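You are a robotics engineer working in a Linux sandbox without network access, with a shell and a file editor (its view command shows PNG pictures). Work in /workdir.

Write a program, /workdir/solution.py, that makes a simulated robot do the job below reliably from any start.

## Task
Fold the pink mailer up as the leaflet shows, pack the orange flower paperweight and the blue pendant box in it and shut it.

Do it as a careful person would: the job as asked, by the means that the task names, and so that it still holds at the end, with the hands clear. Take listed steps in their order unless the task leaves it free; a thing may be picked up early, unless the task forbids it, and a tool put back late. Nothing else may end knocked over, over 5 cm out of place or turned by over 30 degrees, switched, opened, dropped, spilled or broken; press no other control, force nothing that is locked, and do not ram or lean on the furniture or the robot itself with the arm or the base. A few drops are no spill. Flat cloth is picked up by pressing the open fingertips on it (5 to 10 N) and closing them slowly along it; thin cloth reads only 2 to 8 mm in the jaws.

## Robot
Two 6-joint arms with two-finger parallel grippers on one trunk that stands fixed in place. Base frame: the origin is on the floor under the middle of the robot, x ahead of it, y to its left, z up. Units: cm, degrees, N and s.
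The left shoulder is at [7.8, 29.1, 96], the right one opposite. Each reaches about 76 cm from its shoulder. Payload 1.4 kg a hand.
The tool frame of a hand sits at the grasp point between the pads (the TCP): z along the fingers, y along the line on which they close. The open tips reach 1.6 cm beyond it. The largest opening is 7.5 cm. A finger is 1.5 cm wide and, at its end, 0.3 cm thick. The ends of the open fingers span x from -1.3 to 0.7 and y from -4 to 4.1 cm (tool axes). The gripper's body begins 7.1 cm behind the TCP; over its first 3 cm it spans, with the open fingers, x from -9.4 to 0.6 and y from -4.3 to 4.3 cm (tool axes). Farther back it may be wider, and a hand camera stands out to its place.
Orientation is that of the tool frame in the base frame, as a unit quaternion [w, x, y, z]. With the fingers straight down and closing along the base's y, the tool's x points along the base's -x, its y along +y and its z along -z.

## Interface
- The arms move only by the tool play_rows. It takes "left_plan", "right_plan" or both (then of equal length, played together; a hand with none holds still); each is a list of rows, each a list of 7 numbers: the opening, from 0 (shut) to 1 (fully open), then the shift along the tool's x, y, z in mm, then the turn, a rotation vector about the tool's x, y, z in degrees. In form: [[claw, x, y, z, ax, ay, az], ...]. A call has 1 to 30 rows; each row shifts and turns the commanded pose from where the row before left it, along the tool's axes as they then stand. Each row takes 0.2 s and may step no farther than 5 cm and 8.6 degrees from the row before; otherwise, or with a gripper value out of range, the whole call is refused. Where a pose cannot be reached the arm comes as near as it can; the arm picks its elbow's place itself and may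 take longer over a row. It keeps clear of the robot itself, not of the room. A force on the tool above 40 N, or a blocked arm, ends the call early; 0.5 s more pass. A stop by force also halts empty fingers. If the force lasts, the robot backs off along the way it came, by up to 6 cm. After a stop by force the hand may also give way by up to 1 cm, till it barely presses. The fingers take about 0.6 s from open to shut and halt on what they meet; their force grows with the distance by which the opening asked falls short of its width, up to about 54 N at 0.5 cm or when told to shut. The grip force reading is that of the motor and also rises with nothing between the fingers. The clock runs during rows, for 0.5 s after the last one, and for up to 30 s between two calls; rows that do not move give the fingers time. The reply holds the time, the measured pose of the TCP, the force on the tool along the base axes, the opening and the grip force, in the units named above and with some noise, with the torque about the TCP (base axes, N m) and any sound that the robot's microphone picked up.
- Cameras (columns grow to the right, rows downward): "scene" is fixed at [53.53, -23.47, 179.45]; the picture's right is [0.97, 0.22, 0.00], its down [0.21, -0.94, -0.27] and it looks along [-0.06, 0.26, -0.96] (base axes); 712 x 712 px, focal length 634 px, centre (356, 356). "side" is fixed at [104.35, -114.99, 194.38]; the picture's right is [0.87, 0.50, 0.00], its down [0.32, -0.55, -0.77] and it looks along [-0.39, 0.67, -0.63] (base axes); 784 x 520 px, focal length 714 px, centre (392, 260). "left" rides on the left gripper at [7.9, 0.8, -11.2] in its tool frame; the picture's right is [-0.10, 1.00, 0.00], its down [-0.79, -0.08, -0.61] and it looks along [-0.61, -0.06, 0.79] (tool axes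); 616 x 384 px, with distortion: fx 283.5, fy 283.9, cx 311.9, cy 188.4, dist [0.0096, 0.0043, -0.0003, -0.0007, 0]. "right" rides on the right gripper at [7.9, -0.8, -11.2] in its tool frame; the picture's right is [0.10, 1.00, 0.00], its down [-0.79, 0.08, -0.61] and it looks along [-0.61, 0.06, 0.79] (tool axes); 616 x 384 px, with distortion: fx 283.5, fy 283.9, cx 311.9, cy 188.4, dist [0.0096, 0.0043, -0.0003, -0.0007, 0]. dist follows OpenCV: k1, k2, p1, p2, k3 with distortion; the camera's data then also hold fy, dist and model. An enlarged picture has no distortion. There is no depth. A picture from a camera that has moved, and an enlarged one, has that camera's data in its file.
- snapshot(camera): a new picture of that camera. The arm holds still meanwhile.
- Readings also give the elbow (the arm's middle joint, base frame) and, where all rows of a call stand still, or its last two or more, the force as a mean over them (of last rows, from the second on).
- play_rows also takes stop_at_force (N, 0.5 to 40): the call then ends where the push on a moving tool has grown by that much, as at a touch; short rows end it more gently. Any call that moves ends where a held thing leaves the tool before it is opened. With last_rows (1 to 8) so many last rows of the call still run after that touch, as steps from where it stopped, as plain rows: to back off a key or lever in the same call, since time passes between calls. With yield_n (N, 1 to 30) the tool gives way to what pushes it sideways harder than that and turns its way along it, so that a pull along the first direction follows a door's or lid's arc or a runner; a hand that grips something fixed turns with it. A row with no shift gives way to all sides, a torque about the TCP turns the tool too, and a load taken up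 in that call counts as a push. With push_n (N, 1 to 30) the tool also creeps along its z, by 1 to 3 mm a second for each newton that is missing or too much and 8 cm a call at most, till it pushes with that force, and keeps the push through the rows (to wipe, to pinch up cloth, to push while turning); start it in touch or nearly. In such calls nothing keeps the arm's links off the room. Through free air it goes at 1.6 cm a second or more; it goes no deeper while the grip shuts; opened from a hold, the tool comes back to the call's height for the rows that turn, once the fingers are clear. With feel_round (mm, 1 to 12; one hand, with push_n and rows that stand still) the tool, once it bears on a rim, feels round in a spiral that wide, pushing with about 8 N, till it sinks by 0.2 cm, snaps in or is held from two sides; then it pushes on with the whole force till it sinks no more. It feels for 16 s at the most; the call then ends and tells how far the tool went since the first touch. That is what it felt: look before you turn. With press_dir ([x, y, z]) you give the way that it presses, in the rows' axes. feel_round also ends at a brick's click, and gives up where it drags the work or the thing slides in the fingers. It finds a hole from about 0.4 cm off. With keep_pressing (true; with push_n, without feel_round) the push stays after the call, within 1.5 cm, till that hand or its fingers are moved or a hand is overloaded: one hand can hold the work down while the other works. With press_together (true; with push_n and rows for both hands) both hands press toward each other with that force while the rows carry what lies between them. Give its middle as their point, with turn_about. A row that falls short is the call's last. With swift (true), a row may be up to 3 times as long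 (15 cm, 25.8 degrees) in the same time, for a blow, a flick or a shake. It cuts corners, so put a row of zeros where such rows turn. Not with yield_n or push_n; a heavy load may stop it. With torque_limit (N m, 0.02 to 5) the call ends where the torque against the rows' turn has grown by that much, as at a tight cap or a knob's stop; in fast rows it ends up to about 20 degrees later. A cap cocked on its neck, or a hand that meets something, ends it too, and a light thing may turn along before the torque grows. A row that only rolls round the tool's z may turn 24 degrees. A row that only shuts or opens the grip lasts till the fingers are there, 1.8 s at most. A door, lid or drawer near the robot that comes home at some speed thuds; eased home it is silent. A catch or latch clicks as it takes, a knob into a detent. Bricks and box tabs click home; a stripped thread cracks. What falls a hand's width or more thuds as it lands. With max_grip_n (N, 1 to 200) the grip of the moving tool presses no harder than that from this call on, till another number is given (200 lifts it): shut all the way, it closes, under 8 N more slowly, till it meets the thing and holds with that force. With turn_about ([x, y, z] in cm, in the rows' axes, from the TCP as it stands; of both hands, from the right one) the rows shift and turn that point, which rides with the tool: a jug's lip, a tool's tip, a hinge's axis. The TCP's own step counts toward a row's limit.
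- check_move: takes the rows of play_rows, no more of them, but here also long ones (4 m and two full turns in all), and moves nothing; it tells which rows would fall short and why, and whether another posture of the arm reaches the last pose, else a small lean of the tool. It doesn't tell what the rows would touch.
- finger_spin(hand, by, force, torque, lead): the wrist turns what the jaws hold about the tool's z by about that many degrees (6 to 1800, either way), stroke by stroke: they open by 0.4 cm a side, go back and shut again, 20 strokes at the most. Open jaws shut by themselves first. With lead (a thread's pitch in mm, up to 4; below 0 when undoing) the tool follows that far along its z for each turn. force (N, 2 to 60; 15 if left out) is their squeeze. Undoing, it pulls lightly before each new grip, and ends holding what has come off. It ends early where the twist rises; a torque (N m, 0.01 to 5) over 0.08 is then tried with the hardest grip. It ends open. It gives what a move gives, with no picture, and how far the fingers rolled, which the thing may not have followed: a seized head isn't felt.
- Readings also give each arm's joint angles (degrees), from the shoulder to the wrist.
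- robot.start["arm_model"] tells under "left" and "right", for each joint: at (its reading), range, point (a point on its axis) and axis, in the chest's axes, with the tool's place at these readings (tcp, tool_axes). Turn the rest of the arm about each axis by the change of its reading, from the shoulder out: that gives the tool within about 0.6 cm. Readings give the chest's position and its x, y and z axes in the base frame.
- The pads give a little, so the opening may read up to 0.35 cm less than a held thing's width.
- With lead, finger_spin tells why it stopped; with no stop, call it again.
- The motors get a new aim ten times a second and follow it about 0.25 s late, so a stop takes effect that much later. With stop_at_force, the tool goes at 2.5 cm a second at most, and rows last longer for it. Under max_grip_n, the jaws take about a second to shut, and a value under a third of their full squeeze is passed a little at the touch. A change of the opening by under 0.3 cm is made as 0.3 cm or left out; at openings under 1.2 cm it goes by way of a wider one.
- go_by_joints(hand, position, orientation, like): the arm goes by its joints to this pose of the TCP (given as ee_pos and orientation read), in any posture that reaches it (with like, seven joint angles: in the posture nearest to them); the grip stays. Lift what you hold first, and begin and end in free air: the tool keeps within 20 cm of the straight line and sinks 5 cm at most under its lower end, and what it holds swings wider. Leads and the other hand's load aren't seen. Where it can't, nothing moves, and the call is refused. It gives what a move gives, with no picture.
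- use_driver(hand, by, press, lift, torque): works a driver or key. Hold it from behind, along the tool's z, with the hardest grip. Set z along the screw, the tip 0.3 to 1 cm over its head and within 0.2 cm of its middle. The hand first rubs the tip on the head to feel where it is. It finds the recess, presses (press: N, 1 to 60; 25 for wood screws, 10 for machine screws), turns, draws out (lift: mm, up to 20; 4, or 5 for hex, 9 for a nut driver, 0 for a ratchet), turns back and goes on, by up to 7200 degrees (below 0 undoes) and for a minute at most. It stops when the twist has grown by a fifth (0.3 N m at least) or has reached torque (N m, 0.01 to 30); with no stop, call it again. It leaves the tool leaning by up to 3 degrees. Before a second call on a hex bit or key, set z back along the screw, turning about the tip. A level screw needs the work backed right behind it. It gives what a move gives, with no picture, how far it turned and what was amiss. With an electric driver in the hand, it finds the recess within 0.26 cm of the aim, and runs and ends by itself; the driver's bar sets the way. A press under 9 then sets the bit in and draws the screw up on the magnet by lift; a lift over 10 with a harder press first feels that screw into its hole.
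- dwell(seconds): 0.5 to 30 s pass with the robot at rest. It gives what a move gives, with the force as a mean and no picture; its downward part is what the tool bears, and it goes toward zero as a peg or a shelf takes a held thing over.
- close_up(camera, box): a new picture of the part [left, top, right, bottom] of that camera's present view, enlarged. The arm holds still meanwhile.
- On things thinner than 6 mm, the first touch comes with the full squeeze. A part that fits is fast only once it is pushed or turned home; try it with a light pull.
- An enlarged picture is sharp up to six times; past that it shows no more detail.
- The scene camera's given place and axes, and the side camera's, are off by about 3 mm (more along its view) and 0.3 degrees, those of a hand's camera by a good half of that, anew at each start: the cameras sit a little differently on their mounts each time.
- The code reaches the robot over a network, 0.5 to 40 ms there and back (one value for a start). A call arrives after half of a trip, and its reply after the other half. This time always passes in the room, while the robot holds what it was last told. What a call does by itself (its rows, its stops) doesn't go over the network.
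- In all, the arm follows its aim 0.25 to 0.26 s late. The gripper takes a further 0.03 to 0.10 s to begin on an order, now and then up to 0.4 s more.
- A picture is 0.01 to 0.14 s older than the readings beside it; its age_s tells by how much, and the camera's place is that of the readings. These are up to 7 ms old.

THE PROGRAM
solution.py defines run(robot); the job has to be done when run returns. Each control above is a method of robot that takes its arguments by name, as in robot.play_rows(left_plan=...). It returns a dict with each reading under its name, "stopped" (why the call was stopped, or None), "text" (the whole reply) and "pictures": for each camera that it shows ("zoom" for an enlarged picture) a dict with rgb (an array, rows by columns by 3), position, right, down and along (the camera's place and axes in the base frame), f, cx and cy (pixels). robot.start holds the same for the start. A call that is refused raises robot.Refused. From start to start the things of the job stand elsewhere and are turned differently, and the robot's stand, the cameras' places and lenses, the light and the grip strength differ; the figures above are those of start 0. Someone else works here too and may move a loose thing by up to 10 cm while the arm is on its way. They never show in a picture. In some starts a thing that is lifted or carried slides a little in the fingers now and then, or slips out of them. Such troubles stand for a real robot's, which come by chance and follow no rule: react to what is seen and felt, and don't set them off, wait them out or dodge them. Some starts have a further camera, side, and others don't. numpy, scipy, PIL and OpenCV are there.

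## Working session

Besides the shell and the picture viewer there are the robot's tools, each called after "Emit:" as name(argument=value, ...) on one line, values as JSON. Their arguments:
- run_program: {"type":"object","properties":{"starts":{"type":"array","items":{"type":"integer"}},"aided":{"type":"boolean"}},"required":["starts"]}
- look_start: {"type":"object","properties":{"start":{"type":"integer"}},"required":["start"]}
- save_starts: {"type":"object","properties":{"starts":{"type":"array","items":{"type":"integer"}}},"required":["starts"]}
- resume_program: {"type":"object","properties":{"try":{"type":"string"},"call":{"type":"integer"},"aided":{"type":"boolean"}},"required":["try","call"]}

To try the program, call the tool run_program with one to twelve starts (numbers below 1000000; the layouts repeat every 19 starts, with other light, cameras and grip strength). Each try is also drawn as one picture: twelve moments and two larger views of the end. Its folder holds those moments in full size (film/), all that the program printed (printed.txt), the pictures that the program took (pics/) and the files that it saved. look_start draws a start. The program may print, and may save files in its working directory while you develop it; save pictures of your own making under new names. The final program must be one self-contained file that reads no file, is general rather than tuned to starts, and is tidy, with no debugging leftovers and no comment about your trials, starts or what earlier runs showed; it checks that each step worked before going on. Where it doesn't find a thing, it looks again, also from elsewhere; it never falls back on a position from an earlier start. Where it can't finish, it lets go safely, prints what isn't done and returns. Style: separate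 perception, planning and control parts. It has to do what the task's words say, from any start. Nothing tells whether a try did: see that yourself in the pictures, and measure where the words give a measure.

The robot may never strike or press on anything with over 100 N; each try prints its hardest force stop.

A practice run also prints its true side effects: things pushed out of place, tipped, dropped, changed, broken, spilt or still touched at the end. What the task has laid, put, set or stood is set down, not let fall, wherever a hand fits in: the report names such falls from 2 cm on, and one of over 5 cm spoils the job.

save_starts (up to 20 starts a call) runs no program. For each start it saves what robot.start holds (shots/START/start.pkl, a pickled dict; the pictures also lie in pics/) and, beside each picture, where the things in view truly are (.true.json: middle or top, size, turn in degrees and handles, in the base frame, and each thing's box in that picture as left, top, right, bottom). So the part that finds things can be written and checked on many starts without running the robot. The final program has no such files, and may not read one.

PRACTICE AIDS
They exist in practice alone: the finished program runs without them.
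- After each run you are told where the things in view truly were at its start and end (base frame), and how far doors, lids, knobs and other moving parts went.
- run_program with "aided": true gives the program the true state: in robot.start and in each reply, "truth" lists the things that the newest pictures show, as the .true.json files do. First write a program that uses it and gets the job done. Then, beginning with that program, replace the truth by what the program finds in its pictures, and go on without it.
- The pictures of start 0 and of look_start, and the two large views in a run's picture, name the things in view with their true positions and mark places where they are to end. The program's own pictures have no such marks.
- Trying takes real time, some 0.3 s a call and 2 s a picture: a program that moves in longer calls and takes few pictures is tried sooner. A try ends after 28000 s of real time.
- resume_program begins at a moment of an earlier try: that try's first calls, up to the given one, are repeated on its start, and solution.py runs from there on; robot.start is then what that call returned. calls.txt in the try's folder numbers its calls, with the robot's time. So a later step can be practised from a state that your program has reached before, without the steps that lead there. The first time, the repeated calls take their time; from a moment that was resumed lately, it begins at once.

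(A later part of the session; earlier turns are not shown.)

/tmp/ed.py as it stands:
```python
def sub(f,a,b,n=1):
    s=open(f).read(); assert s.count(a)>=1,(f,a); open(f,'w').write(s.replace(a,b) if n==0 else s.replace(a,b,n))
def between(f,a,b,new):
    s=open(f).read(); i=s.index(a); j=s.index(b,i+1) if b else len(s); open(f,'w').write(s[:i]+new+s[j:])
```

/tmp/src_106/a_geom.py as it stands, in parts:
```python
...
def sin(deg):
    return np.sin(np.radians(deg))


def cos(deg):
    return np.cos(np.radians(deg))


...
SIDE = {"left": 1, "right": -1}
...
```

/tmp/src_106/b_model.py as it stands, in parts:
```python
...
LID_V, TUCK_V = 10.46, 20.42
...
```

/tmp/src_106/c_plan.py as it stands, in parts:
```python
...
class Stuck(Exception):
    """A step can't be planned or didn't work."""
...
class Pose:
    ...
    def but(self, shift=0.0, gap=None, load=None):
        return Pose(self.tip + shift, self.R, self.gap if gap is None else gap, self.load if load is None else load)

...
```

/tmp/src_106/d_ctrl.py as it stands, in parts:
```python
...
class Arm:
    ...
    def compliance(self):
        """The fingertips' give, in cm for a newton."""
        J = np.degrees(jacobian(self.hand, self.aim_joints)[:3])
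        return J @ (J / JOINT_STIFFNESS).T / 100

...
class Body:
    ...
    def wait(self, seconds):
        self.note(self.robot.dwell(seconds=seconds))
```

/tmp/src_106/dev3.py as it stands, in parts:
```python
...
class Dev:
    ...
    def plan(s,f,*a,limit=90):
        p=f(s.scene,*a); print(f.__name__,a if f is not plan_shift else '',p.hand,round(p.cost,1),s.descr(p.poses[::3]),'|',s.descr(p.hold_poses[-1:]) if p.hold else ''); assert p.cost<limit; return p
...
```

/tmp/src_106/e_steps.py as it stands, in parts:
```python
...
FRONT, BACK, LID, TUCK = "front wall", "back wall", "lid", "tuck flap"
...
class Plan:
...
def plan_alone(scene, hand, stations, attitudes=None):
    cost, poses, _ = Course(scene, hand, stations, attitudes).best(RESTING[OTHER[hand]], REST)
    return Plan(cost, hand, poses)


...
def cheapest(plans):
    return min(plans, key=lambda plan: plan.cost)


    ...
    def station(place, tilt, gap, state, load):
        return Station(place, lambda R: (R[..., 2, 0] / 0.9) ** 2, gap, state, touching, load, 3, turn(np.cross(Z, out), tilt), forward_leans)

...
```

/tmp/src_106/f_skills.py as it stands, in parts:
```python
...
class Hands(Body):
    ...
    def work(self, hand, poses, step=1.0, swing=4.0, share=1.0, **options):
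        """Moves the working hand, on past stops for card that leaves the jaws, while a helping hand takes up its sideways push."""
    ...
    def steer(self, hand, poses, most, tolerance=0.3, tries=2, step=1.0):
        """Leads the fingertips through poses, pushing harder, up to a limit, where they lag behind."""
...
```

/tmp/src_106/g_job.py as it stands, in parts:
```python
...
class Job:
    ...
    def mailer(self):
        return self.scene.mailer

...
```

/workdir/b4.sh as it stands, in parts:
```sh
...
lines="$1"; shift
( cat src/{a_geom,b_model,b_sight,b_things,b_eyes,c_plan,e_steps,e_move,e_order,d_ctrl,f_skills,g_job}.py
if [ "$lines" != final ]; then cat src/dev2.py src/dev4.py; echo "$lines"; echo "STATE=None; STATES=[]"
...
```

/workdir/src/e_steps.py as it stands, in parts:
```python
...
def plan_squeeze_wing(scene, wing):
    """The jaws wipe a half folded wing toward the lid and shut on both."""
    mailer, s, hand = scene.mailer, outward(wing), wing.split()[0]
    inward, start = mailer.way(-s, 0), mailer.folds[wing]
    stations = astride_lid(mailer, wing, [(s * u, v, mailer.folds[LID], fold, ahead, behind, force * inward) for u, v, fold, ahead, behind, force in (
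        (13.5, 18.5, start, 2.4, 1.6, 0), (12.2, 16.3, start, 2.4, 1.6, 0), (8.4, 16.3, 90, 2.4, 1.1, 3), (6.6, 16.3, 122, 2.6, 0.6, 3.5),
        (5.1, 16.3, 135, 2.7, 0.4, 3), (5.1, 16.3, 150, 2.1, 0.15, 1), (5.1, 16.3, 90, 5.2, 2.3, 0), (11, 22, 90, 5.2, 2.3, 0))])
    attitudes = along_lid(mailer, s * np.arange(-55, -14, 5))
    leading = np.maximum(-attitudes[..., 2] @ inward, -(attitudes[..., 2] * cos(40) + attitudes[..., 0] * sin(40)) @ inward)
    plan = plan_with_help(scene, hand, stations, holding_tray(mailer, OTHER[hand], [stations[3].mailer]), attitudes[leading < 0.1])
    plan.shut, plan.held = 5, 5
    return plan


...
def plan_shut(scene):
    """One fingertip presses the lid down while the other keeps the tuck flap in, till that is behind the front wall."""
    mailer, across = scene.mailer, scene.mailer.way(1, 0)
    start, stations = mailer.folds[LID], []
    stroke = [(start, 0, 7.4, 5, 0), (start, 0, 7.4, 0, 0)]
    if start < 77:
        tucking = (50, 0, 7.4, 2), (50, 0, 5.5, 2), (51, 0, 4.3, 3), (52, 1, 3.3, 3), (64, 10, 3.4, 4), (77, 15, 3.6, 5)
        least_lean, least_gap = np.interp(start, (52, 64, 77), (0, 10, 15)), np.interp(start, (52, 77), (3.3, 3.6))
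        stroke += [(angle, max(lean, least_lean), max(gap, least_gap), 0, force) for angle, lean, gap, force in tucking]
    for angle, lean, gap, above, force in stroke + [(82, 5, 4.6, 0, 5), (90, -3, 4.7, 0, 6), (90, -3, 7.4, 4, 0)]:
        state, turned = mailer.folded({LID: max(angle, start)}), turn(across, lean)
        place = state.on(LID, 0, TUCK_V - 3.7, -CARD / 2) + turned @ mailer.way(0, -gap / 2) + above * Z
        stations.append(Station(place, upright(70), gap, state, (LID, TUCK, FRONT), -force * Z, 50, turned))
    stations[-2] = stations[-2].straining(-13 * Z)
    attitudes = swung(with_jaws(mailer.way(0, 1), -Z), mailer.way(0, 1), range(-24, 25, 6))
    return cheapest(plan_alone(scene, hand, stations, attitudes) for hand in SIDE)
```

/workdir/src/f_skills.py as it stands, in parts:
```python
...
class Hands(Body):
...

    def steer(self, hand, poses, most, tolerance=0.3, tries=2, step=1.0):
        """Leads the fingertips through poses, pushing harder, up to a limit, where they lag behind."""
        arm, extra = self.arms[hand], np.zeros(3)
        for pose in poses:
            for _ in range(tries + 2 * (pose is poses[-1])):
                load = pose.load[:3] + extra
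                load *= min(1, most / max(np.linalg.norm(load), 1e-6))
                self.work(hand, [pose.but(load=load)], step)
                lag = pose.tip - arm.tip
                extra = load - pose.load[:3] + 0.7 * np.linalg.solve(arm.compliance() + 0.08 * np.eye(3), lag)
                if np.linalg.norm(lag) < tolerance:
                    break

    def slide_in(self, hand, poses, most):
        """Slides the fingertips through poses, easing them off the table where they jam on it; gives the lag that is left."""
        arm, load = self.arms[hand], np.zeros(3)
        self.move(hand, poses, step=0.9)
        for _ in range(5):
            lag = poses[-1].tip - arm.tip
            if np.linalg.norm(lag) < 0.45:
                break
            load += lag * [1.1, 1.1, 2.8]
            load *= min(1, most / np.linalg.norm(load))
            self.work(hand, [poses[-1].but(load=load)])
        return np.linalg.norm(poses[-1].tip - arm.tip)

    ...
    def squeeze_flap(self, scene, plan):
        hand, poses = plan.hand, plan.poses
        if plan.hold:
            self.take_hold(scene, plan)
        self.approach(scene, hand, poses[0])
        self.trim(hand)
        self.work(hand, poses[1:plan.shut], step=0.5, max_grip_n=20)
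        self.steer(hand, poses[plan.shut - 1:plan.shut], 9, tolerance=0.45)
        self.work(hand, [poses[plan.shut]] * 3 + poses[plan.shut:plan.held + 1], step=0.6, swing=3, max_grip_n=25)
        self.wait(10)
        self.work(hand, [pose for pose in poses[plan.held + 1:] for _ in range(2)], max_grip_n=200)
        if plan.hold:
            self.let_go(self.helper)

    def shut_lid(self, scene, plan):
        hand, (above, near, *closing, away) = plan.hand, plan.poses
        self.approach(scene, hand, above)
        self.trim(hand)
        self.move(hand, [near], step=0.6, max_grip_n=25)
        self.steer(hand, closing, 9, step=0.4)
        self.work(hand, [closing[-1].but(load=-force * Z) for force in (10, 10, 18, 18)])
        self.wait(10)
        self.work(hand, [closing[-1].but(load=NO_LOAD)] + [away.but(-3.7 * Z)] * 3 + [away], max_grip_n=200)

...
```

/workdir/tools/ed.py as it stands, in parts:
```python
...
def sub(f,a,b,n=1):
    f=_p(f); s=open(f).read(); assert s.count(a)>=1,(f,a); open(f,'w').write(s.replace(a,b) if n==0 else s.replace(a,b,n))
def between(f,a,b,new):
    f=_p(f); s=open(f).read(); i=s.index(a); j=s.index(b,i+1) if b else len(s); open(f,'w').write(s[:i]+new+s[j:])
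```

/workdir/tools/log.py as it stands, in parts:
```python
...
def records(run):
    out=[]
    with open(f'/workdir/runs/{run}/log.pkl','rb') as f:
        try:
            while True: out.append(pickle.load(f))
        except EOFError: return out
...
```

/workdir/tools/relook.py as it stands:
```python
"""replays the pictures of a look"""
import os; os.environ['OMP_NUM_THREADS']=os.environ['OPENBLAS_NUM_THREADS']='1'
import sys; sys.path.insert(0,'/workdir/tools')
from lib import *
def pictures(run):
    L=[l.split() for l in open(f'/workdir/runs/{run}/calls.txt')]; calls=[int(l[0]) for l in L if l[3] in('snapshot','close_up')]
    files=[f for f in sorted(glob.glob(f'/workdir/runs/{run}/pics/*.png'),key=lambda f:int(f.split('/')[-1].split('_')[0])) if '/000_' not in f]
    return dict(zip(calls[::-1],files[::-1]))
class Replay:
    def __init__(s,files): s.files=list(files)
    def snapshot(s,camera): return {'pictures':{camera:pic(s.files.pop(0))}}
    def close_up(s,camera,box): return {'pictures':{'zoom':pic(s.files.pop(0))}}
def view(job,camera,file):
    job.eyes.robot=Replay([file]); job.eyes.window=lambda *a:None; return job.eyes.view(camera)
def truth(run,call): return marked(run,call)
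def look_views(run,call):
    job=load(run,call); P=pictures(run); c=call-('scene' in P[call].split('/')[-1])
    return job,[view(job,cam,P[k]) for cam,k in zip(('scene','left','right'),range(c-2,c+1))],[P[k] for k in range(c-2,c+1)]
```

```bash
cd /workdir && cat src/d_ctrl.py; cat tools/log.py src/dev2.py src/dev4.py
```

```text
# ============================================================================ control


class Arm:
    """Turns aims into rows, making up for the joints' offsets, friction and give."""

    def __init__(self, hand, reading):
        self.hand, self.misreading = hand, Misreading(hand)
        self.rub = np.zeros(6)  # where each joint is in its dead band, from -1 to 1
        self.adrift = True  # whether its command is known only roughly
        self.read(reading)
        self.restart(self.gap)

    def read(self, reading):
        R = Rotation.from_quat(np.roll(reading[self.hand + "_orientation"], -1)).as_matrix()
        self.read_pose = reading[self.hand + "_ee_pos"] + R @ TIP, R
        self.read_joints = inverse(self.hand, *self.read_pose)[0]
        self.gap = reading[self.hand + "_finger_gap"]
        self.grip = reading[self.hand + "_gripper_force"]
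        self.force = np.array(reading[self.hand + "_ft_force"])

    def restart(self, gap):
        """The command has become the measured pose."""
        self.command, self.aim = self.read_pose, Pose(*self.pose, gap)

    def learn(self, misreading):
        aim = self.misreading.reading(self.aim.tip, self.aim.R)
        self.misreading, self.aim = misreading, Pose(*misreading.true_pose(aim), self.aim.gap)

    @property
    def joints(self):
        return self.read_joints - JOINT_PLAY * self.rub

    @property
    def pose(self):
        return self.misreading.true_pose(self.joints)

    @property
    def tip(self):
        return self.pose[0]

    @property
    def aim_joints(self):
        return inverse(self.hand, self.aim.tip, self.aim.R)[0]

    @property
    def at_rest(self):
        return np.abs(self.aim_joints - REST).max() < 1

    def balls(self, pose=None):
        pose = pose or self.aim
        return arm_balls(self.hand, inverse(self.hand, pose.tip, pose.R)[0], pose.gap)

    def rows_to_joints(self, q, gap):
        tip, R = forward(self.hand, q)
        rows = []
        while True:
            now, axes = self.command
            shift = axes.T @ ((tip - R @ TIP) - (now - axes @ TIP))
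            twist = rot_log(axes.T @ R)
            share = 1 / max(np.linalg.norm(shift) / 4.95, np.linalg.norm(twist) / 8.5, 1)
            turned = axes @ rot_exp(twist * share)
            self.command = now - axes @ TIP + axes @ shift * share + turned @ TIP, turned
            rows.append([float(x) for x in (np.clip(gap / FULL_GAP, 0, 1), *shift * share * 10, *twist * share)])
            if share == 1:
                return rows

    def take_back(self, rows):
        """Rows that were made ready haven't been played."""
        tip, R = self.command
        centre = tip - R @ TIP
        for row in rows[::-1]:
            R = R @ rot_exp(row[4:]).T
            centre = centre - R @ row[1:4] / 10
        self.command, self.aim = (centre + R @ TIP, R), Pose(*self.pose, self.aim.gap)

    def deflection(self, pose):
        """The joints' readings at a pose, and by how much its load bends the joints."""
        q = self.misreading.reading(pose.tip, pose.R)
        return q, give(self.hand, q, pose.load)

    def sent_balls(self, pose):
        """The arm's spheres in the posture that it is sent to for a pose."""
        return arm_balls(self.hand, sum(self.deflection(pose)), pose.gap)

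    def compliance(self):
        """The fingertips' give, in cm for a newton."""
        J = np.degrees(jacobian(self.hand, self.aim_joints)[:3])
        return J @ (J / JOINT_STIFFNESS).T / 100

    def rows_to(self, pose):
        (q, bend), (q_before, bend_before) = self.deflection(pose), self.deflection(self.aim)
        self.rub = np.clip(self.rub + (q - q_before + 0.3 * (bend - bend_before)) / 0.12, -1, 1)
        self.aim = pose
        return self.rows_to_joints(q + (JOINT_FRICTION + JOINT_PLAY) * self.rub + bend, pose.gap)

    def rows_along(self, poses, step=3.0, swing=6.0):
        rows = []
        for pose in poses:
            a = self.aim
            twist = rot_log(a.R.T @ pose.R)
            count = max(np.linalg.norm(pose.tip - a.tip) / step, np.linalg.norm(twist) / swing, np.linalg.norm((pose.load - a.load)[:3]) / 4, 1)
            for t in np.linspace(0, 1, int(np.ceil(count - 1e-6)) + 1)[1:]:
                rows += self.rows_to(a.toward(pose, t))
        return rows

    def rows_through(self, postures, gap):
        rows = []
        for q in postures:
            start = self.aim_joints
            tips, R = forward(self.hand, np.linspace(start, q, 9))
            travel = np.linalg.norm(np.diff(tips, axis=0), axis=1).max() / 4.2
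            swing = np.linalg.norm(rot_log(transpose(R[:-1]) @ R[1:]), axis=1).max() / 7.6
            for between in np.linspace(start, q, int(8 * max(travel, swing)) + 2)[1:]:
                rows += self.rows_to(Pose(*forward(self.hand, between), gap))
        return rows

    def rows_to_trim(self):
        """A nudge that takes each joint the last bit through its friction."""
        error = self.misreading.reading(self.aim.tip, self.aim.R) - self.joints
        command, way = inverse(self.hand, *self.command)[0], np.sign(error)
        held = np.maximum((command - self.read_joints) * way, 0.7 * JOINT_FRICTION)
        off = np.abs(error) > [0.08, 0.1, 0.1, 0.2, 0.2, 0.5]
        self.rub = np.where(off, way, self.rub)
        return self.rows_to_joints(np.where(off, self.read_joints + error + way * held, command), self.aim.gap)


class Body:
    """Both arms, and the calls that move them."""

    def __init__(self, robot):
        self.robot, self.heard = robot, ""
        self.arms = {hand: Arm(hand, robot.start) for hand in SIDE}

    def note(self, reading):
        self.heard += "".join(line for line in reading["text"].splitlines() if line.startswith("heard"))
        for arm in self.arms.values():
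            if arm.hand + "_ee_pos" in reading:
                arm.read(reading)
        return reading

    def play(self, plans, **options):
        """Plays rows; tells whether they ran to their end, or were stopped because something left the jaws."""
        count = max(map(len, plans.values()))
        plans = {hand: rows + [[rows[-1][0], 0, 0, 0, 0, 0, 0]] * (count - len(rows)) for hand, rows in plans.items()}
        for first in range(0, count, 30):
            try:
                reply = self.note(self.robot.play_rows(**{hand + "_plan": rows[first:first + 30] for hand, rows in plans.items()}, **options))
            except self.robot.Refused as refusal:
                for hand, rows in plans.items():
                    self.arms[hand].take_back(rows[first:])
                raise Stuck(str(refusal))
            if reply["stopped"]:
                for arm in self.arms.values():
                    arm.restart(arm.aim.gap)
                    arm.adrift = True
                if "left the tool" in reply["text"]:
                    return False
                raise Stuck("an arm was stopped by what it met")
            if short := dict(re.findall(r"(left|right) hand out of reach\D*(\d+)", reply["text"])):
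                for hand, rows in plans.items():
                    self.arms[hand].take_back(rows[first + min(map(int, short.values())) - (hand in short):])
                    self.arms[hand].adrift |= hand in short
                raise Stuck("an arm fell short")
        return True

    def send_afresh(self, hand):
        """Sends an arm in free air to its aim outright, when it isn't known just where rows have left its command."""
        arm = self.arms[hand]
        tip, R = forward(hand, arm.misreading.reading(arm.aim.tip, arm.aim.R))
        self.note(self.robot.go_by_joints(hand=hand, position=list(tip - R @ TIP), orientation=list(np.roll(Rotation.from_matrix(R).as_quat(), 1))))
        arm.command, arm.adrift = (tip, R), False

    def move(self, hand, poses, step=3.0, swing=6.0, **options):
        return self.play({hand: self.arms[hand].rows_along(poses, step, swing)}, **options)

    def set_jaws(self, hand, gap, force=200):
        """Opens or shuts the jaws with the arm still, and waits till they are there or hold something."""
        arm = self.arms[hand]
        arm.aim = arm.aim.but(gap=gap)
        for _ in range(3):
            self.play({hand: [[gap / FULL_GAP, 0, 0, 0, 0, 0, 0]] * 3}, max_grip_n=force)
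            if abs(arm.gap - gap) < 0.2 or arm.grip > min(force / 2, 20):
                return

    def trim(self, hand, tolerance=0.12, tries=2):
        arm = self.arms[hand]
        for _ in range(tries):
            if np.linalg.norm(arm.tip - arm.aim.tip) > tolerance:
                self.play({hand: arm.rows_to_trim()})

    def move_both(self, routes, step):
        """Leads both hands through their poses, in step with each other."""
        plans = {hand: [] for hand in routes}
        for poses in zip(*routes.values()):
            legs = {hand: (self.arms[hand].aim, pose) for hand, pose in zip(routes, poses)}
            count = max(max(np.linalg.norm(b.tip - a.tip) / step, np.linalg.norm(rot_log(a.R.T @ b.R)) / 5, np.linalg.norm(b.load - a.load) / 3) for a, b in legs.values())
            for share in np.linspace(0, 1, int(count) + 2)[1:]:
                for hand, (a, b) in legs.items():
                    plans[hand] += self.arms[hand].rows_to(a.toward(b, share))
        return self.play(plans)

    def travel(self, scene, hand, pose, cargo=None):
        """Takes a hand through free air to a pose; the jaws change their opening where there is most room for that."""
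        arm = self.arms[hand]
        goal = inverse(hand, pose.tip, pose.R)[0]
        gap = arm.aim.gap if np.abs(goal - REST).max() < 1 else pose.gap
        width = arm.gap if cargo is not None else gap if arm.at_rest else max(gap, arm.gap)
        way = plan_transit(scene, hand, arm.aim_joints, goal, width, self.arms[OTHER[hand]].balls(), cargo)
        if not self.play({hand: arm.rows_through(way, gap) + arm.rows_to(pose) + arm.rows_to(pose)}):
            raise Stuck(f"something left the {hand} hand on its way")

    def wait(self, seconds):
        self.note(self.robot.dwell(seconds=seconds))
"""log.py RUN a b [hand]: the calls a..b of a run"""
import sys,pickle,numpy as np
def records(run):
    out=[]
    with open(f'/workdir/runs/{run}/log.pkl','rb') as f:
        try:
            while True: out.append(pickle.load(f))
        except EOFError: return out
F=lambda v,d=1:','.join(f'{x:.{d}f}' for x in v)
def show(run,a,b,hands=None):
    S=lambda k:''.join(w[0].upper() for w in k.split())
    for r in records(run):
        if not a<=r['n']<=b: continue
        p=r['place']; c,s=np.cos(np.radians(p[2])),np.sin(np.radians(p[2])); A=np.array([[c,-s,0],[s,c,0],[0,0,1]]); o=np.r_[p[:2],74]
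        line=f"{r['n']} {'>'.join(r['chain'][-2:])}"
        if 'travel' not in r['chain']:
            for h,x in r['arms'].items():
                if (h+'_plan' in r['kw'] and not hands) or (hands and h[0] in hands):
                    line+=f" |{h[0].upper()} {F((x['tip']-o)@A)} lag {F((x['aim']-x['tip'])@A)} ld {F(x['load'][:3]@A,0)} f {F(-x['force']@A,0)} g {x['gap']:.2f}/{x['grip']:.0f}"
        if r['true']: line+=' || '+F(np.r_[(np.r_[r['true'][0][:2],74]-o)@A,0][:2])+f",{r['true'][0][2]-p[2]:.0f} t{r['true'][2] or 0:.0f} "+' '.join(f'{S(k)}={v:.0f}' for k,v in r['true'][1].items() if abs(v-last.get(k,0))>1.5 and not last.update({k:v}))
        print(line,*[t[:90] for t in r['text'] if not t.startswith('head pan')])
last={}
if __name__=='__main__': show(sys.argv[1],int(sys.argv[2]),int(sys.argv[3]),*sys.argv[4:])

import base64, zlib, pickle, sys, io
np.set_printoptions(precision=2,suppress=True,linewidth=200)
class Counted:
    def __init__(s,robot,n=0,T=None): s.robot=robot; s.n=n; s.start=robot.start; s.Refused=robot.Refused; s.T=T or {}; s.take(robot.start); s.t=0; s.kw={}
    def take(s,r):
        for t in r.get('truth',[]): s.T[t['name'].replace('pink mailer ','')]=t
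        s.t=r.get('time_s',0)
    def __getattr__(s,name):
        def call(**kw):
            s.n+=1; s.kw={k:(len(v) if k.endswith('plan') else v) for k,v in kw.items()}; r=getattr(s.robot,name)(**kw); s.take(r)
            if name in('play_rows','dwell','go_by_joints'):
                ex=[l[:200] for l in r['text'].split('\n') if not l.startswith(('left_','right_','chest','time_s','left joints','right joints','stops so far'))]
                if ex: print('TEXT',s.n,ex)
            return r
        return call
class Pk(pickle.Pickler):
    def persistent_id(s,o): return 'robot' if isinstance(o,Counted) else None
    def reducer_override(s,o):
        if isinstance(o,np.ndarray) and o.size>30000: return np.zeros,(o.shape,o.dtype)
        if type(o).__name__ in globals() and type(o) is globals()[type(o).__name__] and hasattr(o,'__dict__') and type(o).__module__==Pk.__module__: return getattr,(Ref(type(o).__name__),'obj'),o.__dict__
        return NotImplemented
class Ref:
    def __init__(s,n): s.n=n
def _dump(o):
    class P(Pk):
        def persistent_id(s,o): return 'robot' if isinstance(o,Counted) else ('new',o.n) if isinstance(o,Ref) else None
    f=io.BytesIO(); P(f).dump(o); return f.getvalue()
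def _load(data,robot):
    class H: pass
    class U(pickle.Unpickler):
        def persistent_load(s,k):
            if k=='robot': return robot
            h=H(); h.obj=object.__new__(globals()[k[1]]); return h
    return U(io.BytesIO(data)).load()
def mark(job,name):
    r=job.body.robot; job.body.reading=None
    open(f'mark_{name}.pkl','wb').write(zlib.compress(pickle.dumps((r.n,r.T,_dump(job))))); print('MARK',name,'call',r.n,'t',r.t)
def restore(robot):
    n,T,d=pickle.loads(zlib.decompress(base64.b64decode(STATE))); return _load(d,Counted(robot,n,T))
def true_mailer(r):
    m=r.T['pink mailer']; return Mailer(m['centre'],m['yaw'],{k:t['now'] for k,t in r.T.items() if 'now' in t})
SHORT=lambda k:''.join(w[0].upper() for w in k.split())
def short(f): return ' '.join(f'{SHORT(k)}={v:.0f}' for k,v in f.items() if abs(v)>.9)

import time as _time
def mark(job,name):
    r=job.hands.robot
    open(f'mark_{r.n}.pkl','wb').write(zlib.compress(pickle.dumps((r.n,r.T,_dump(job))))); print('MARK',r.n,name,'stage',job.at,'t',r.t,'real %.0f'%(_time.time()-T0))
T0=_time.time()
class Enough(Exception): pass
class DevJob(Job):
    def look(s,doubtful=()):
        t0=_time.process_time(); s.guess=(s.mailer,list(doubtful)); Job.look(s,doubtful); m=s.mailer; T=s.hands.robot.T
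        print('LOOK',m.place,short(m.folds),'cpu %.1f'%(_time.process_time()-t0))
        if 'pink mailer' in T:
            t=true_mailer(s.hands.robot); print('TRUE',t.place,short(t.folds),'| err',m.place-t.place,short({k:m.folds[k]-v for k,v in t.folds.items() if abs(m.folds[k]-v)>3}))
        mark(s,'')
        s.looks=getattr(s,'looks',0)+1
        if s.looks>=LOOKS: raise Enough
    def get_ready(s):
        Job.get_ready(s)
        if TOUCH: touch_test(s)
    def make_room(s,planner,fav,e=False):
        p=Job.make_room(s,planner,fav,e); print('  plan',p.hand,round(p.cost)); return p
    def move_mailer(s,goal): print('  move to',goal); Job.move_mailer(s,goal)
    def attempt(s,step,e=False): print('STEP',step.name,'call',s.hands.robot.n); Job.attempt(s,step,e)
def spy(cls,name,show):
    f=getattr(cls,name) if not isinstance(cls,dict) else cls[name]
    def g(*a,**k):
        t=_time.process_time(); r=f(*a,**k); print('  ',name,show(a,r),'cpu %.1f'%(_time.process_time()-t)); return r
    cls.__setitem__(name,g) if isinstance(cls,dict) else setattr(cls,name,g)
spy(Eyes,'calibrate',lambda a,r:np.round(np.median(r),2))
spy(globals(),'plan_move',lambda a,r:(r.end,r.hand,round(r.cost,1),[(p[1].tip-a[0].mailer.origin)@a[0].mailer.axes for p in(r.poses,r.hold_poses) if p]))
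#lambda a,r:(a[1][-1],round(r.cost,1),[(p[1].tip-a[0].mailer.origin)@a[0].mailer.axes for p in(r.poses,r.hold_poses) if p]))
#lambda a,r:(a[1][-1],r.hand,round(r.cost,1)))
spy(globals(),'find_place',lambda a,r:r)
def _inp(self,mailer):
    view=self.view_of(mailer); seen=fit_place(view,mailer); print('   in_place',seen.place-mailer.place,'%.2f %d'%agreement(view,seen)); self.view_of=lambda m:view
    r=_inp0(self,mailer); del self.view_of; return r
_inp0=Eyes.in_place; Eyes.in_place=_inp
QUIET=True; TRACE=(); TOUCH=False
_note=Body.note
def _logged(s,reading):
    _note(s,reading); r=s.robot; n,kw=r.n,r.kw
    if not hasattr(r,'T'): return reading
    f=sys._getframe(1); chain=[]; m=None
    while f:
        chain.append(f.f_code.co_name)
        if isinstance(f.f_locals.get('self'),Job) and f.f_locals['self'].scene: m=f.f_locals['self'].mailer
        f=f.f_back
    chain=[c for c in chain[::-1] if hasattr(Hands,c) and c not in('play','move')]
    true=None
    if set(chain)&set(TRACE) and 'travel' not in chain:
        s.eyes.as_given(TRACE_CAM,m.at(0,4,3),20 if TRACE_CAM=='scene' else 0) if TRACE_CAM in s.eyes.lenses else r.close_up(camera='side',box=side_box(r,m))
        if 'pink mailer' in r.T: t=true_mailer(r); true=(t.place,t.folds,r.T['pink mailer'].get('tilt'))
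    rec=dict(n=n,t=r.t,kw=kw,chain=chain,place=m and m.place,true=true,text=[l[:160] for l in reading['text'].split('\n') if not l.startswith(('left_','right_','chest','time_s','left joints','right joints','stops so far'))],
        arms={h:dict(tip=a.tip,R=a.pose[1],aim=a.aim.tip,aimR=a.aim.R,load=a.aim.load,agap=a.aim.gap,gap=a.gap,grip=a.grip,force=a.force,q=a.read_joints) for h,a in s.arms.items()})
    with open('log.pkl','ab') as out: pickle.dump(rec,out)
    return reading
Body.note=_logged
TRACE_CAM='scene'
def side_box(r,m):
    p=SIDE_CAM; d=m.at(0,3,3)-p['position']; z=d@p['along']; u=np.array([p['cx']+p['f']*(d@p['right'])/z,p['cy']+p['f']*(d@p['down'])/z]); k=20*p['f']/z
    return [int(x) for x in (*(u-k),*(u+k))]
LOOKS,UNTIL,FROM=999,99,None
def prepare(job): pass
def run(robot):
    global SIDE_CAM; SIDE_CAM=robot.start.get('pictures',{}).get('side')
    global STATE
    if STATES:
        now={t['name'].replace('pink mailer ',''):t for t in robot.start.get('truth',[])}
        def far(S):
            T=pickle.loads(zlib.decompress(base64.b64decode(S)))[1]
            return sum(np.abs(np.subtract(t.get('centre',0),T[k].get('centre',0))).sum()+abs(t.get('now',0)-T[k].get('now',0)) for k,t in now.items() if k in T)
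        STATE=min(STATES,key=far)
    if STATE: job=restore(robot); job.looks=0
    else: job=DevJob(Counted(robot)); job.at=0
    if FROM is not None: job.at=FROM
    if SIDE_CAM is None: SIDE_CAM=getattr(job,'side_cam',None)
    if SIDE_CAM: job.side_cam={k:v for k,v in SIDE_CAM.items() if k!='rgb'}
    try:
        prepare(job)
        for k,(name,stage) in enumerate(job.stages()):
            if job.at<=k<=UNTIL: job.at=k; print('STAGE',name); stage()
    except Stuck as e: print('STUCK',e); job.hands.release(job.scene)
    except Enough: pass
    if not STATE and QUIET: print('\n'*40)
def touch_test(job):
    H=job.hands; m=job.mailer
    for hand in SIDE:
        for lean in (0,35):
            p=m.at(0,8,CARD); lk=lambda R:((angle_between(-R[...,2],Z)-lean)/6)**2
            plan=plan_alone(job.scene,hand,[Station(on_face(p,Z,2.5),lk,touching=tuple(PANELS)),Station(on_face(p,Z),lk,touching=tuple(PANELS),steady=50)])
            if plan.cost>FAIR: continue
            H.travel(job.scene,hand,plan.poses[0]); a=H.arms[hand]; low=plan.poses[1]; H.move(hand,[low.but(.5*Z)]*2,step=.8); H.trim(hand); z=[]
            for f in (3,6): H.move(hand,[low.but(load=-f*Z)]*3,step=.4); z.append(a.tip[2]-low.tip[2])
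            print('TOUCH',hand,angle_between(-low.R[:,2],Z).round(),np.array(z),(a.tip-low.tip)[:2]); H.move(hand,[low,plan.poses[0]])
        H.rest(job.scene)
```

```bash
cd /workdir && ./py 200 <<'EOF'
import glob,os,numpy as np
from log import records
for run in sorted(glob.glob('runs/104_start*')+glob.glob('runs/103_start*')):
    run=os.path.basename(run); R=records(run); out=[]
    for a,b in zip(R,R[1:]):
        if a['chain'][:2]==['squeeze_flap','steer'] and b['chain'][:2]!=['squeeze_flap','steer']:
            h=[k[:-5] for k in a['kw'] if k.endswith('plan')]
            x=a['arms'][h[0]]; p=a['place']; c,s=np.cos(np.radians(p[2])),np.sin(np.radians(p[2])); A=np.array([[c,-s,0],[s,c,0],[0,0,1]])
            out.append(('W' if len(h)>1 else 'T')+' %.1f/%.0f'%(np.linalg.norm(x['aim']-x['tip']),np.linalg.norm(x['load'][:3])))
    print(run,' | '.join(out))
EOF
```

```text
103_start60 W 0.4/2 | W 0.5/3 | T 0.5/1 | T 0.5/1
103_start76 W 0.5/1 | W 0.8/1 | T 0.4/1 | T 0.5/1
103_start77 W 0.4/2 | W 0.6/1 | T 0.5/2 | T 0.4/1
103_start79 
103_start81 
103_start83 W 0.5/2 | W 0.8/2 | T 0.2/4 | T 0.5/1
103_start84 W 0.5/2 | W 0.8/2 | T 0.5/1 | T 0.3/1
104_start88 W 0.4/2 | W 0.5/3 | T 0.4/1 | T 0.4/2
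104_start89 W 0.4/2 | W 0.7/2 | T 0.4/2 | T 0.6/2
104_start90 
104_start91 W 0.5/1 | W 0.9/2 | T 0.4/3 | T 0.5/1
104_start92 W 0.3/2 | W 0.7/1 | T 0.4/1 | T 0.4/1 | T 0.6/1
104_start93 W 0.4/1 | W 0.7/1 | T 0.6/0 | T 0.5/1
104_start94 W 0.4/3 | W 0.8/3 | T 0.7/0 | T 0.6/1
104_start95 W 0.3/2 | W 0.7/2 | T 0.3/3 | T 0.6/1
104_start96 W 0.5/2 | W 0.7/3 | T 0.4/2 | T 0.5/1
104_start97 W 0.8/1 | W 0.4/3 | T 0.4/3 | T 0.5/1
104_start98 W 0.6/3 | W 0.8/3 | T 0.4/5 | T 0.4/3 | T 0.3/3 | T 0.2/3
104_start99 W 0.6/2 | W 0.6/1 | T 0.5/1 | T 0.4/1
```

```bash
cd /workdir && ./py 100 <<'EOF'
from ed import *
between('e_steps','    slanting = np.interp(mailer.folds[TUCK], (45, 70)','    if tipped:','''    slanting = np.interp(mailer.folds[TUCK], (45, 70), (0.9, 2.3))  # keeps the finger from missing a steep flap's edge
    stroke = [(0, TUCK_V + above, lid, fold, ahead, behind, force * along) for above, fold, ahead, behind, force in (
        (5, mailer.folds[TUCK], slanting, 6 - slanting, 0), (1.8, 62, 2.3, 3.7, 2), (0.1, 92, 2.9, 3.1, 5), (-1, 110, 2.9, 2.8, 5),
        (-1.6, 118, 2.9, 1.2, 5), (-2.8, 130, 3.0, 0.6, 5), (-4, 136, 3.3, 0.3, 3), (-4, 136, 3.3, 0.2, 2))]
''')
EOF
sed -n '/^def plan_squeeze_tuck_flap/,/^def plan_shut/p' src/e_steps.py; cat tools/ed.py
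```

```text
def plan_squeeze_tuck_flap(scene, tipped=None):
    """The jaws wipe the half folded tuck flap toward the lid and shut on both; then they may tip the lid forward."""
    mailer = scene.mailer
    lid = rest = mailer.folds[LID]
    along = -mailer.frames()[LID][1][:, 1]
    slanting = np.interp(mailer.folds[TUCK], (45, 70), (0.9, 2.3))  # keeps the finger from missing a steep flap's edge
    stroke = [(0, TUCK_V + above, lid, fold, ahead, behind, force * along) for above, fold, ahead, behind, force in (
        (5, mailer.folds[TUCK], slanting, 6 - slanting, 0), (1.8, 62, 2.3, 3.7, 2), (0.1, 92, 2.9, 3.1, 5), (-1, 110, 2.9, 2.8, 5),
        (-1.6, 118, 2.9, 1.2, 5), (-2.8, 130, 3.0, 0.6, 5), (-4, 136, 3.3, 0.3, 3), (-4, 136, 3.3, 0.2, 2))]
    if tipped:
        stroke += [(0, TUCK_V - 4, angle, 136, 3.3, 0.2, -3 * Z) for angle in np.linspace(lid, tipped, 5)[1:]]
        rest = max(SPRING_BACK * tipped, lid)
    held = len(stroke) - 1
    stroke += [(0, TUCK_V + above, rest, fold, ahead, behind, NO_LOAD) for above, fold, ahead, behind in (
        (-4, 136, 3.3, 0.2), (-3.3, 90, 5.4, 1.1), (2, 84, 5.4, 1.1))]
    stations, attitudes = astride_lid(mailer, TUCK, stroke), along_lid(mailer, range(-35, 36, 5))
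    states = [station.mailer for station in stations[:5:2]]
    plan = cheapest(plan_alone(scene, hand, stations, attitudes) if tipped else
                    plan_with_help(scene, hand, stations, holding_tray(mailer, OTHER[hand], states), attitudes) for hand in SIDE)
    plan.shut, plan.held = 6, held
    return plan


def plan_shut(scene):
def _p(f): return f if '/' in f or '.' in f else f'/workdir/src/{f}.py'
def sub(f,a,b,n=1):
    f=_p(f); s=open(f).read(); assert s.count(a)>=1,(f,a); open(f,'w').write(s.replace(a,b) if n==0 else s.replace(a,b,n))
def between(f,a,b,new):
    f=_p(f); s=open(f).read(); i=s.index(a); j=s.index(b,i+1) if b else len(s); open(f,'w').write(s[:i]+new+s[j:])
```

```bash
cd /workdir && ./py 100 <<'EOF'
from ed import *
between('e_steps','''    states = [station.mailer for station in stations[:5:2]]''','''

def plan_shut''','''    plan = cheapest(plan_alone(scene, hand, stations, attitudes) for hand in SIDE)
    plan.astride, plan.shut, plan.held = 3, 7, held
    return plan
''')
sub('e_steps','    plan.shut, plan.held = 5, 5\n','    plan.astride, plan.shut, plan.held = 4, 5, 5\n')
between('f_skills','    def steer(','    def slide_in','''    def steer(self, hand, poses, most, tolerance=0.3, step=1.0, give_up=np.inf):
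        """Leads the fingertips through poses, pushing harder, up to a limit, where they lag behind."""
        arm, extra = self.arms[hand], np.zeros(3)
        for pose in poses:
            for count in range(4):
                load = pose.load[:3] + extra
                load *= min(1, most / max(np.linalg.norm(load), 1e-6))
                self.work(hand, [pose.but(load=load)], step)
                lag = pose.tip - arm.tip
                extra = load - pose.load[:3] + 0.7 * np.linalg.solve(arm.compliance() + 0.08 * np.eye(3), lag)
                if np.linalg.norm(lag) < (tolerance if count == 0 or pose is poses[-1] else give_up / 2):
                    break
            if np.linalg.norm(lag) > give_up:
                raise Stuck(f"the {hand} hand is held up")

''')
sub('f_skills','''        self.work(hand, poses[1:plan.shut], step=0.5, max_grip_n=20)
        self.steer(hand, poses[plan.shut - 1:plan.shut], 9, tolerance=0.45)
''','''        self.work(hand, poses[1:plan.astride], step=0.5, max_grip_n=20)
        self.steer(hand, poses[plan.astride:plan.shut], 13, tolerance=0.45, step=0.5, give_up=1.4)
''')
EOF
grep -n "steer(" src/*.py | grep -v "^src/e[0-9]\|x_lab"
```

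```text
src/f_skills.py:107:    def steer(self, hand, poses, most, tolerance=0.3, step=1.0, give_up=np.inf):
src/f_skills.py:219:        self.steer(hand, poses[plan.astride:plan.shut], 13, tolerance=0.45, step=0.5, give_up=1.4)
src/f_skills.py:231:        self.steer(hand, closing, 9, step=0.4)
src/f_skills.py:242:        self.steer(hand, poses[3:4], 5)
src/f_skills.py:246:        self.steer(hand, poses[4:-1], 5)
src/f_skills.py:266:        self.steer(hand, [pose.but(slip) for pose in plan.rolling[1:]], 6, step=0.6)
```

```bash
cd /workdir && ./py 100 <<'EOF'
from ed import *
between('e_steps','    if start < 77:\n','    for angle, lean, gap, above, force in stroke','''    if start < 77:
        first = max(start, np.clip(max(start + 17, 128 - mailer.folds[TUCK]), 50, 60))  # by then the lid springs against the finger
        tucking = (0, 0, 7.4, 2), (0, 0, 5.5, 2), (0, 0, 4.3, 3), (0, 1, 3.3, 3), (64, 10, 3.4, 4), (77, 15, 3.6, 5)
        least_lean, least_gap = np.interp(first, (50, 64, 77), (0, 10, 15)), np.interp(first, (52, 77), (3.3, 3.6))
        stroke += [(max(angle, first + max(k - 1, 0)), max(lean, least_lean), max(gap, least_gap), 0, force) for k, (angle, lean, gap, force) in enumerate(tucking)]
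''')
sub('f_skills','''for force in (10, 10, 18, 18)])
        self.wait(10)''','''for force in (10, 10, 18, 18)])
        self.wait(20)''')
EOF
timeout 550 python3 tools/ajar.py 2>&1 | cut -c1-110 | awk '{print}' | tail -45
```

```text
094_start47 787 true 91 seen 93 -> 90.0 2.11 [np.float64(89.0), np.float64(90.0), np.float64(90.0)] at90 2.11
094_start49 783 true 91 seen 91 -> 90.0 1.17 [np.float64(91.0), np.float64(89.0), np.float64(90.0)] at90 1.17
094_start51 744 true 90 seen 90 -> 91.0 1.64 [np.float64(93.0), np.float64(92.0), np.float64(89.0)] at90 1.64
094_start52 803 true 90 seen 89 -> 91.0 1.76 [np.float64(91.0), np.float64(91.0), np.float64(89.0)] at90 1.76
094_start54 773 true 91 seen 93 -> 91.0 2.00 [np.float64(89.0), np.float64(91.0), np.float64(91.0)] at90 2.00
094_start62 863 true 91 seen 91 -> 91.0 1.61 [np.float64(85.0), np.float64(91.0), np.float64(90.0)] at90 1.61
094_start64 727 true 91 seen 92 -> 90.0 1.77 [np.float64(89.0), np.float64(91.0), np.float64(90.0)] at90 1.77
097_start57 736 true 91 seen 92 -> 90.0 1.85 [np.float64(89.0), np.float64(92.0), np.float64(90.0)] at90 1.85
097_start58 792 true 91 seen 90 -> 90.0 1.71 [np.float64(87.0), np.float64(91.0), np.float64(91.0)] at90 1.71
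097_start59 781 true 91 seen 91 -> 91.0 1.75 [np.float64(94.0), np.float64(92.0), np.float64(91.0)] at90 1.75
097_start61 748 true 91 seen 91 -> 91.0 1.62 [np.float64(90.0), np.float64(92.0), np.float64(90.0)] at90 1.62
097_start63 817 true 91 seen 91 -> 90.0 1.95 [np.float64(94.0), np.float64(90.0), np.float64(90.0)] at90 1.95
097_start67 887 true 90 seen 92 -> 90.0 1.89 [np.float64(90.0), np.float64(92.0), np.float64(91.0)] at90 1.89
097_start69 820 true 91 seen 93 -> 91.0 1.83 [np.float64(90.0), np.float64(91.0), np.float64(91.0)] at90 1.83
097_start72 786 true 91 seen 91 -> 91.0 1.62 [np.float64(94.0), np.float64(91.0), np.float64(89.0)] at90 1.62
097_start75 857 true 91 seen 91 -> 90.0 1.91 [np.float64(90.0), np.float64(90.0), np.float64(91.0)] at90 1.91
103_start60 891 true 91 seen 91 -> 91.0 1.78 [np.float64(74.0), np.float64(92.0), np.float64(91.0)] at90 1.78
103_start76 857 true 90 seen 89 -> 89.0 1.74 [np.float64(87.0), np.float64(90.0), np.float64(89.0)] at90 1.74
103_start77 951 true 90 seen 91 -> 90.0 2.13 [np.float64(90.0), np.float64(90.0), np.float64(90.0)] at90 2.13
103_start83 813 true 91 seen 92 -> 90.0 1.82 [np.float64(90.0), np.float64(91.0), np.float64(90.0)] at90 1.82
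103_start84 867 true 91 seen 90 -> 92.0 1.69 [np.float64(92.0), np.float64(92.0), np.float64(89.0)] at90 1.69
104_start88 805 true 91 seen 90 -> 90.0 1.50 [np.float64(90.0), np.float64(90.0), np.float64(90.0)] at90 1.50
104_start89 840 true 92 seen 89 -> 90.0 1.61 [np.float64(92.0), np.float64(92.0), np.float64(90.0)] at90 1.61
104_start91 803 true 91 seen 97 -> 90.0 1.89 [np.float64(90.0), np.float64(90.0), np.float64(90.0)] at90 1.89
104_start92 859 true 80 seen 80 -> 81.0 1.52 [np.float64(81.0), np.float64(81.0), np.float64(81.0)] at90 0.88
104_start92 877 true 91 seen 88 -> 91.0 1.41 [np.float64(91.0), np.float64(91.0), np.float64(90.0)] at90 1.41
104_start92 895 true 91 seen 89 -> 90.0 1.56 [np.float64(91.0), np.float64(90.0), np.float64(90.0)] at90 1.56
104_start93 802 true 91 seen 91 -> 90.0 1.79 [np.float64(90.0), np.float64(91.0), np.float64(91.0)] at90 1.79
104_start94 839 true 70 seen 69 -> 70.0 1.57 [np.float64(71.0), np.float64(70.0), np.float64(70.0)] at90 0.37
104_start94 864 true 91 seen 92 -> 90.0 1.83 [np.float64(90.0), np.float64(91.0), np.float64(90.0)] at90 1.83
104_start95 798 true 92 seen 91 -> 91.0 1.77 [np.float64(90.0), np.float64(92.0), np.float64(90.0)] at90 1.77
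104_start96 743 true 90 seen 92 -> 90.0 1.84 [np.float64(90.0), np.float64(91.0), np.float64(90.0)] at90 1.84
104_start97 805 true 91 seen 93 -> 91.0 1.90 [np.float64(90.0), np.float64(91.0), np.float64(91.0)] at90 1.90
104_start99 915 true 91 seen 93 -> 91.0 1.25 [np.float64(93.0), np.float64(90.0), np.float64(90.0)] at90 1.25
106_start103 835 true 91 seen 92 -> 90.0 2.00 [np.float64(90.0), np.float64(90.0), np.float64(90.0)] at90 2.00
106_start104 743 true 90 seen 92 -> 90.0 1.98 [np.float64(83.0), np.float64(90.0), np.float64(90.0)] at90 1.98
106_start105 887 true 91 seen 91 -> 92.0 1.77 [np.float64(91.0), np.float64(93.0), np.float64(91.0)] at90 1.77
106_start106 862 true 91 seen 93 -> 90.0 2.02 [np.float64(90.0), np.float64(90.0), np.float64(91.0)] at90 2.02
106_start109 1068 true 81 seen 93 -> 83.0 1.80 [np.float64(78.0), np.float64(83.0), np.float64(83.0)] at90 1.3
106_start110 874 true 91 seen 91 -> 90.0 1.98 [np.float64(88.0), np.float64(90.0), np.float64(90.0)] at90 1.98
106_start111 876 true 91 seen 92 -> 90.0 1.72 [np.float64(93.0), np.float64(90.0), np.float64(90.0)] at90 1.72
```

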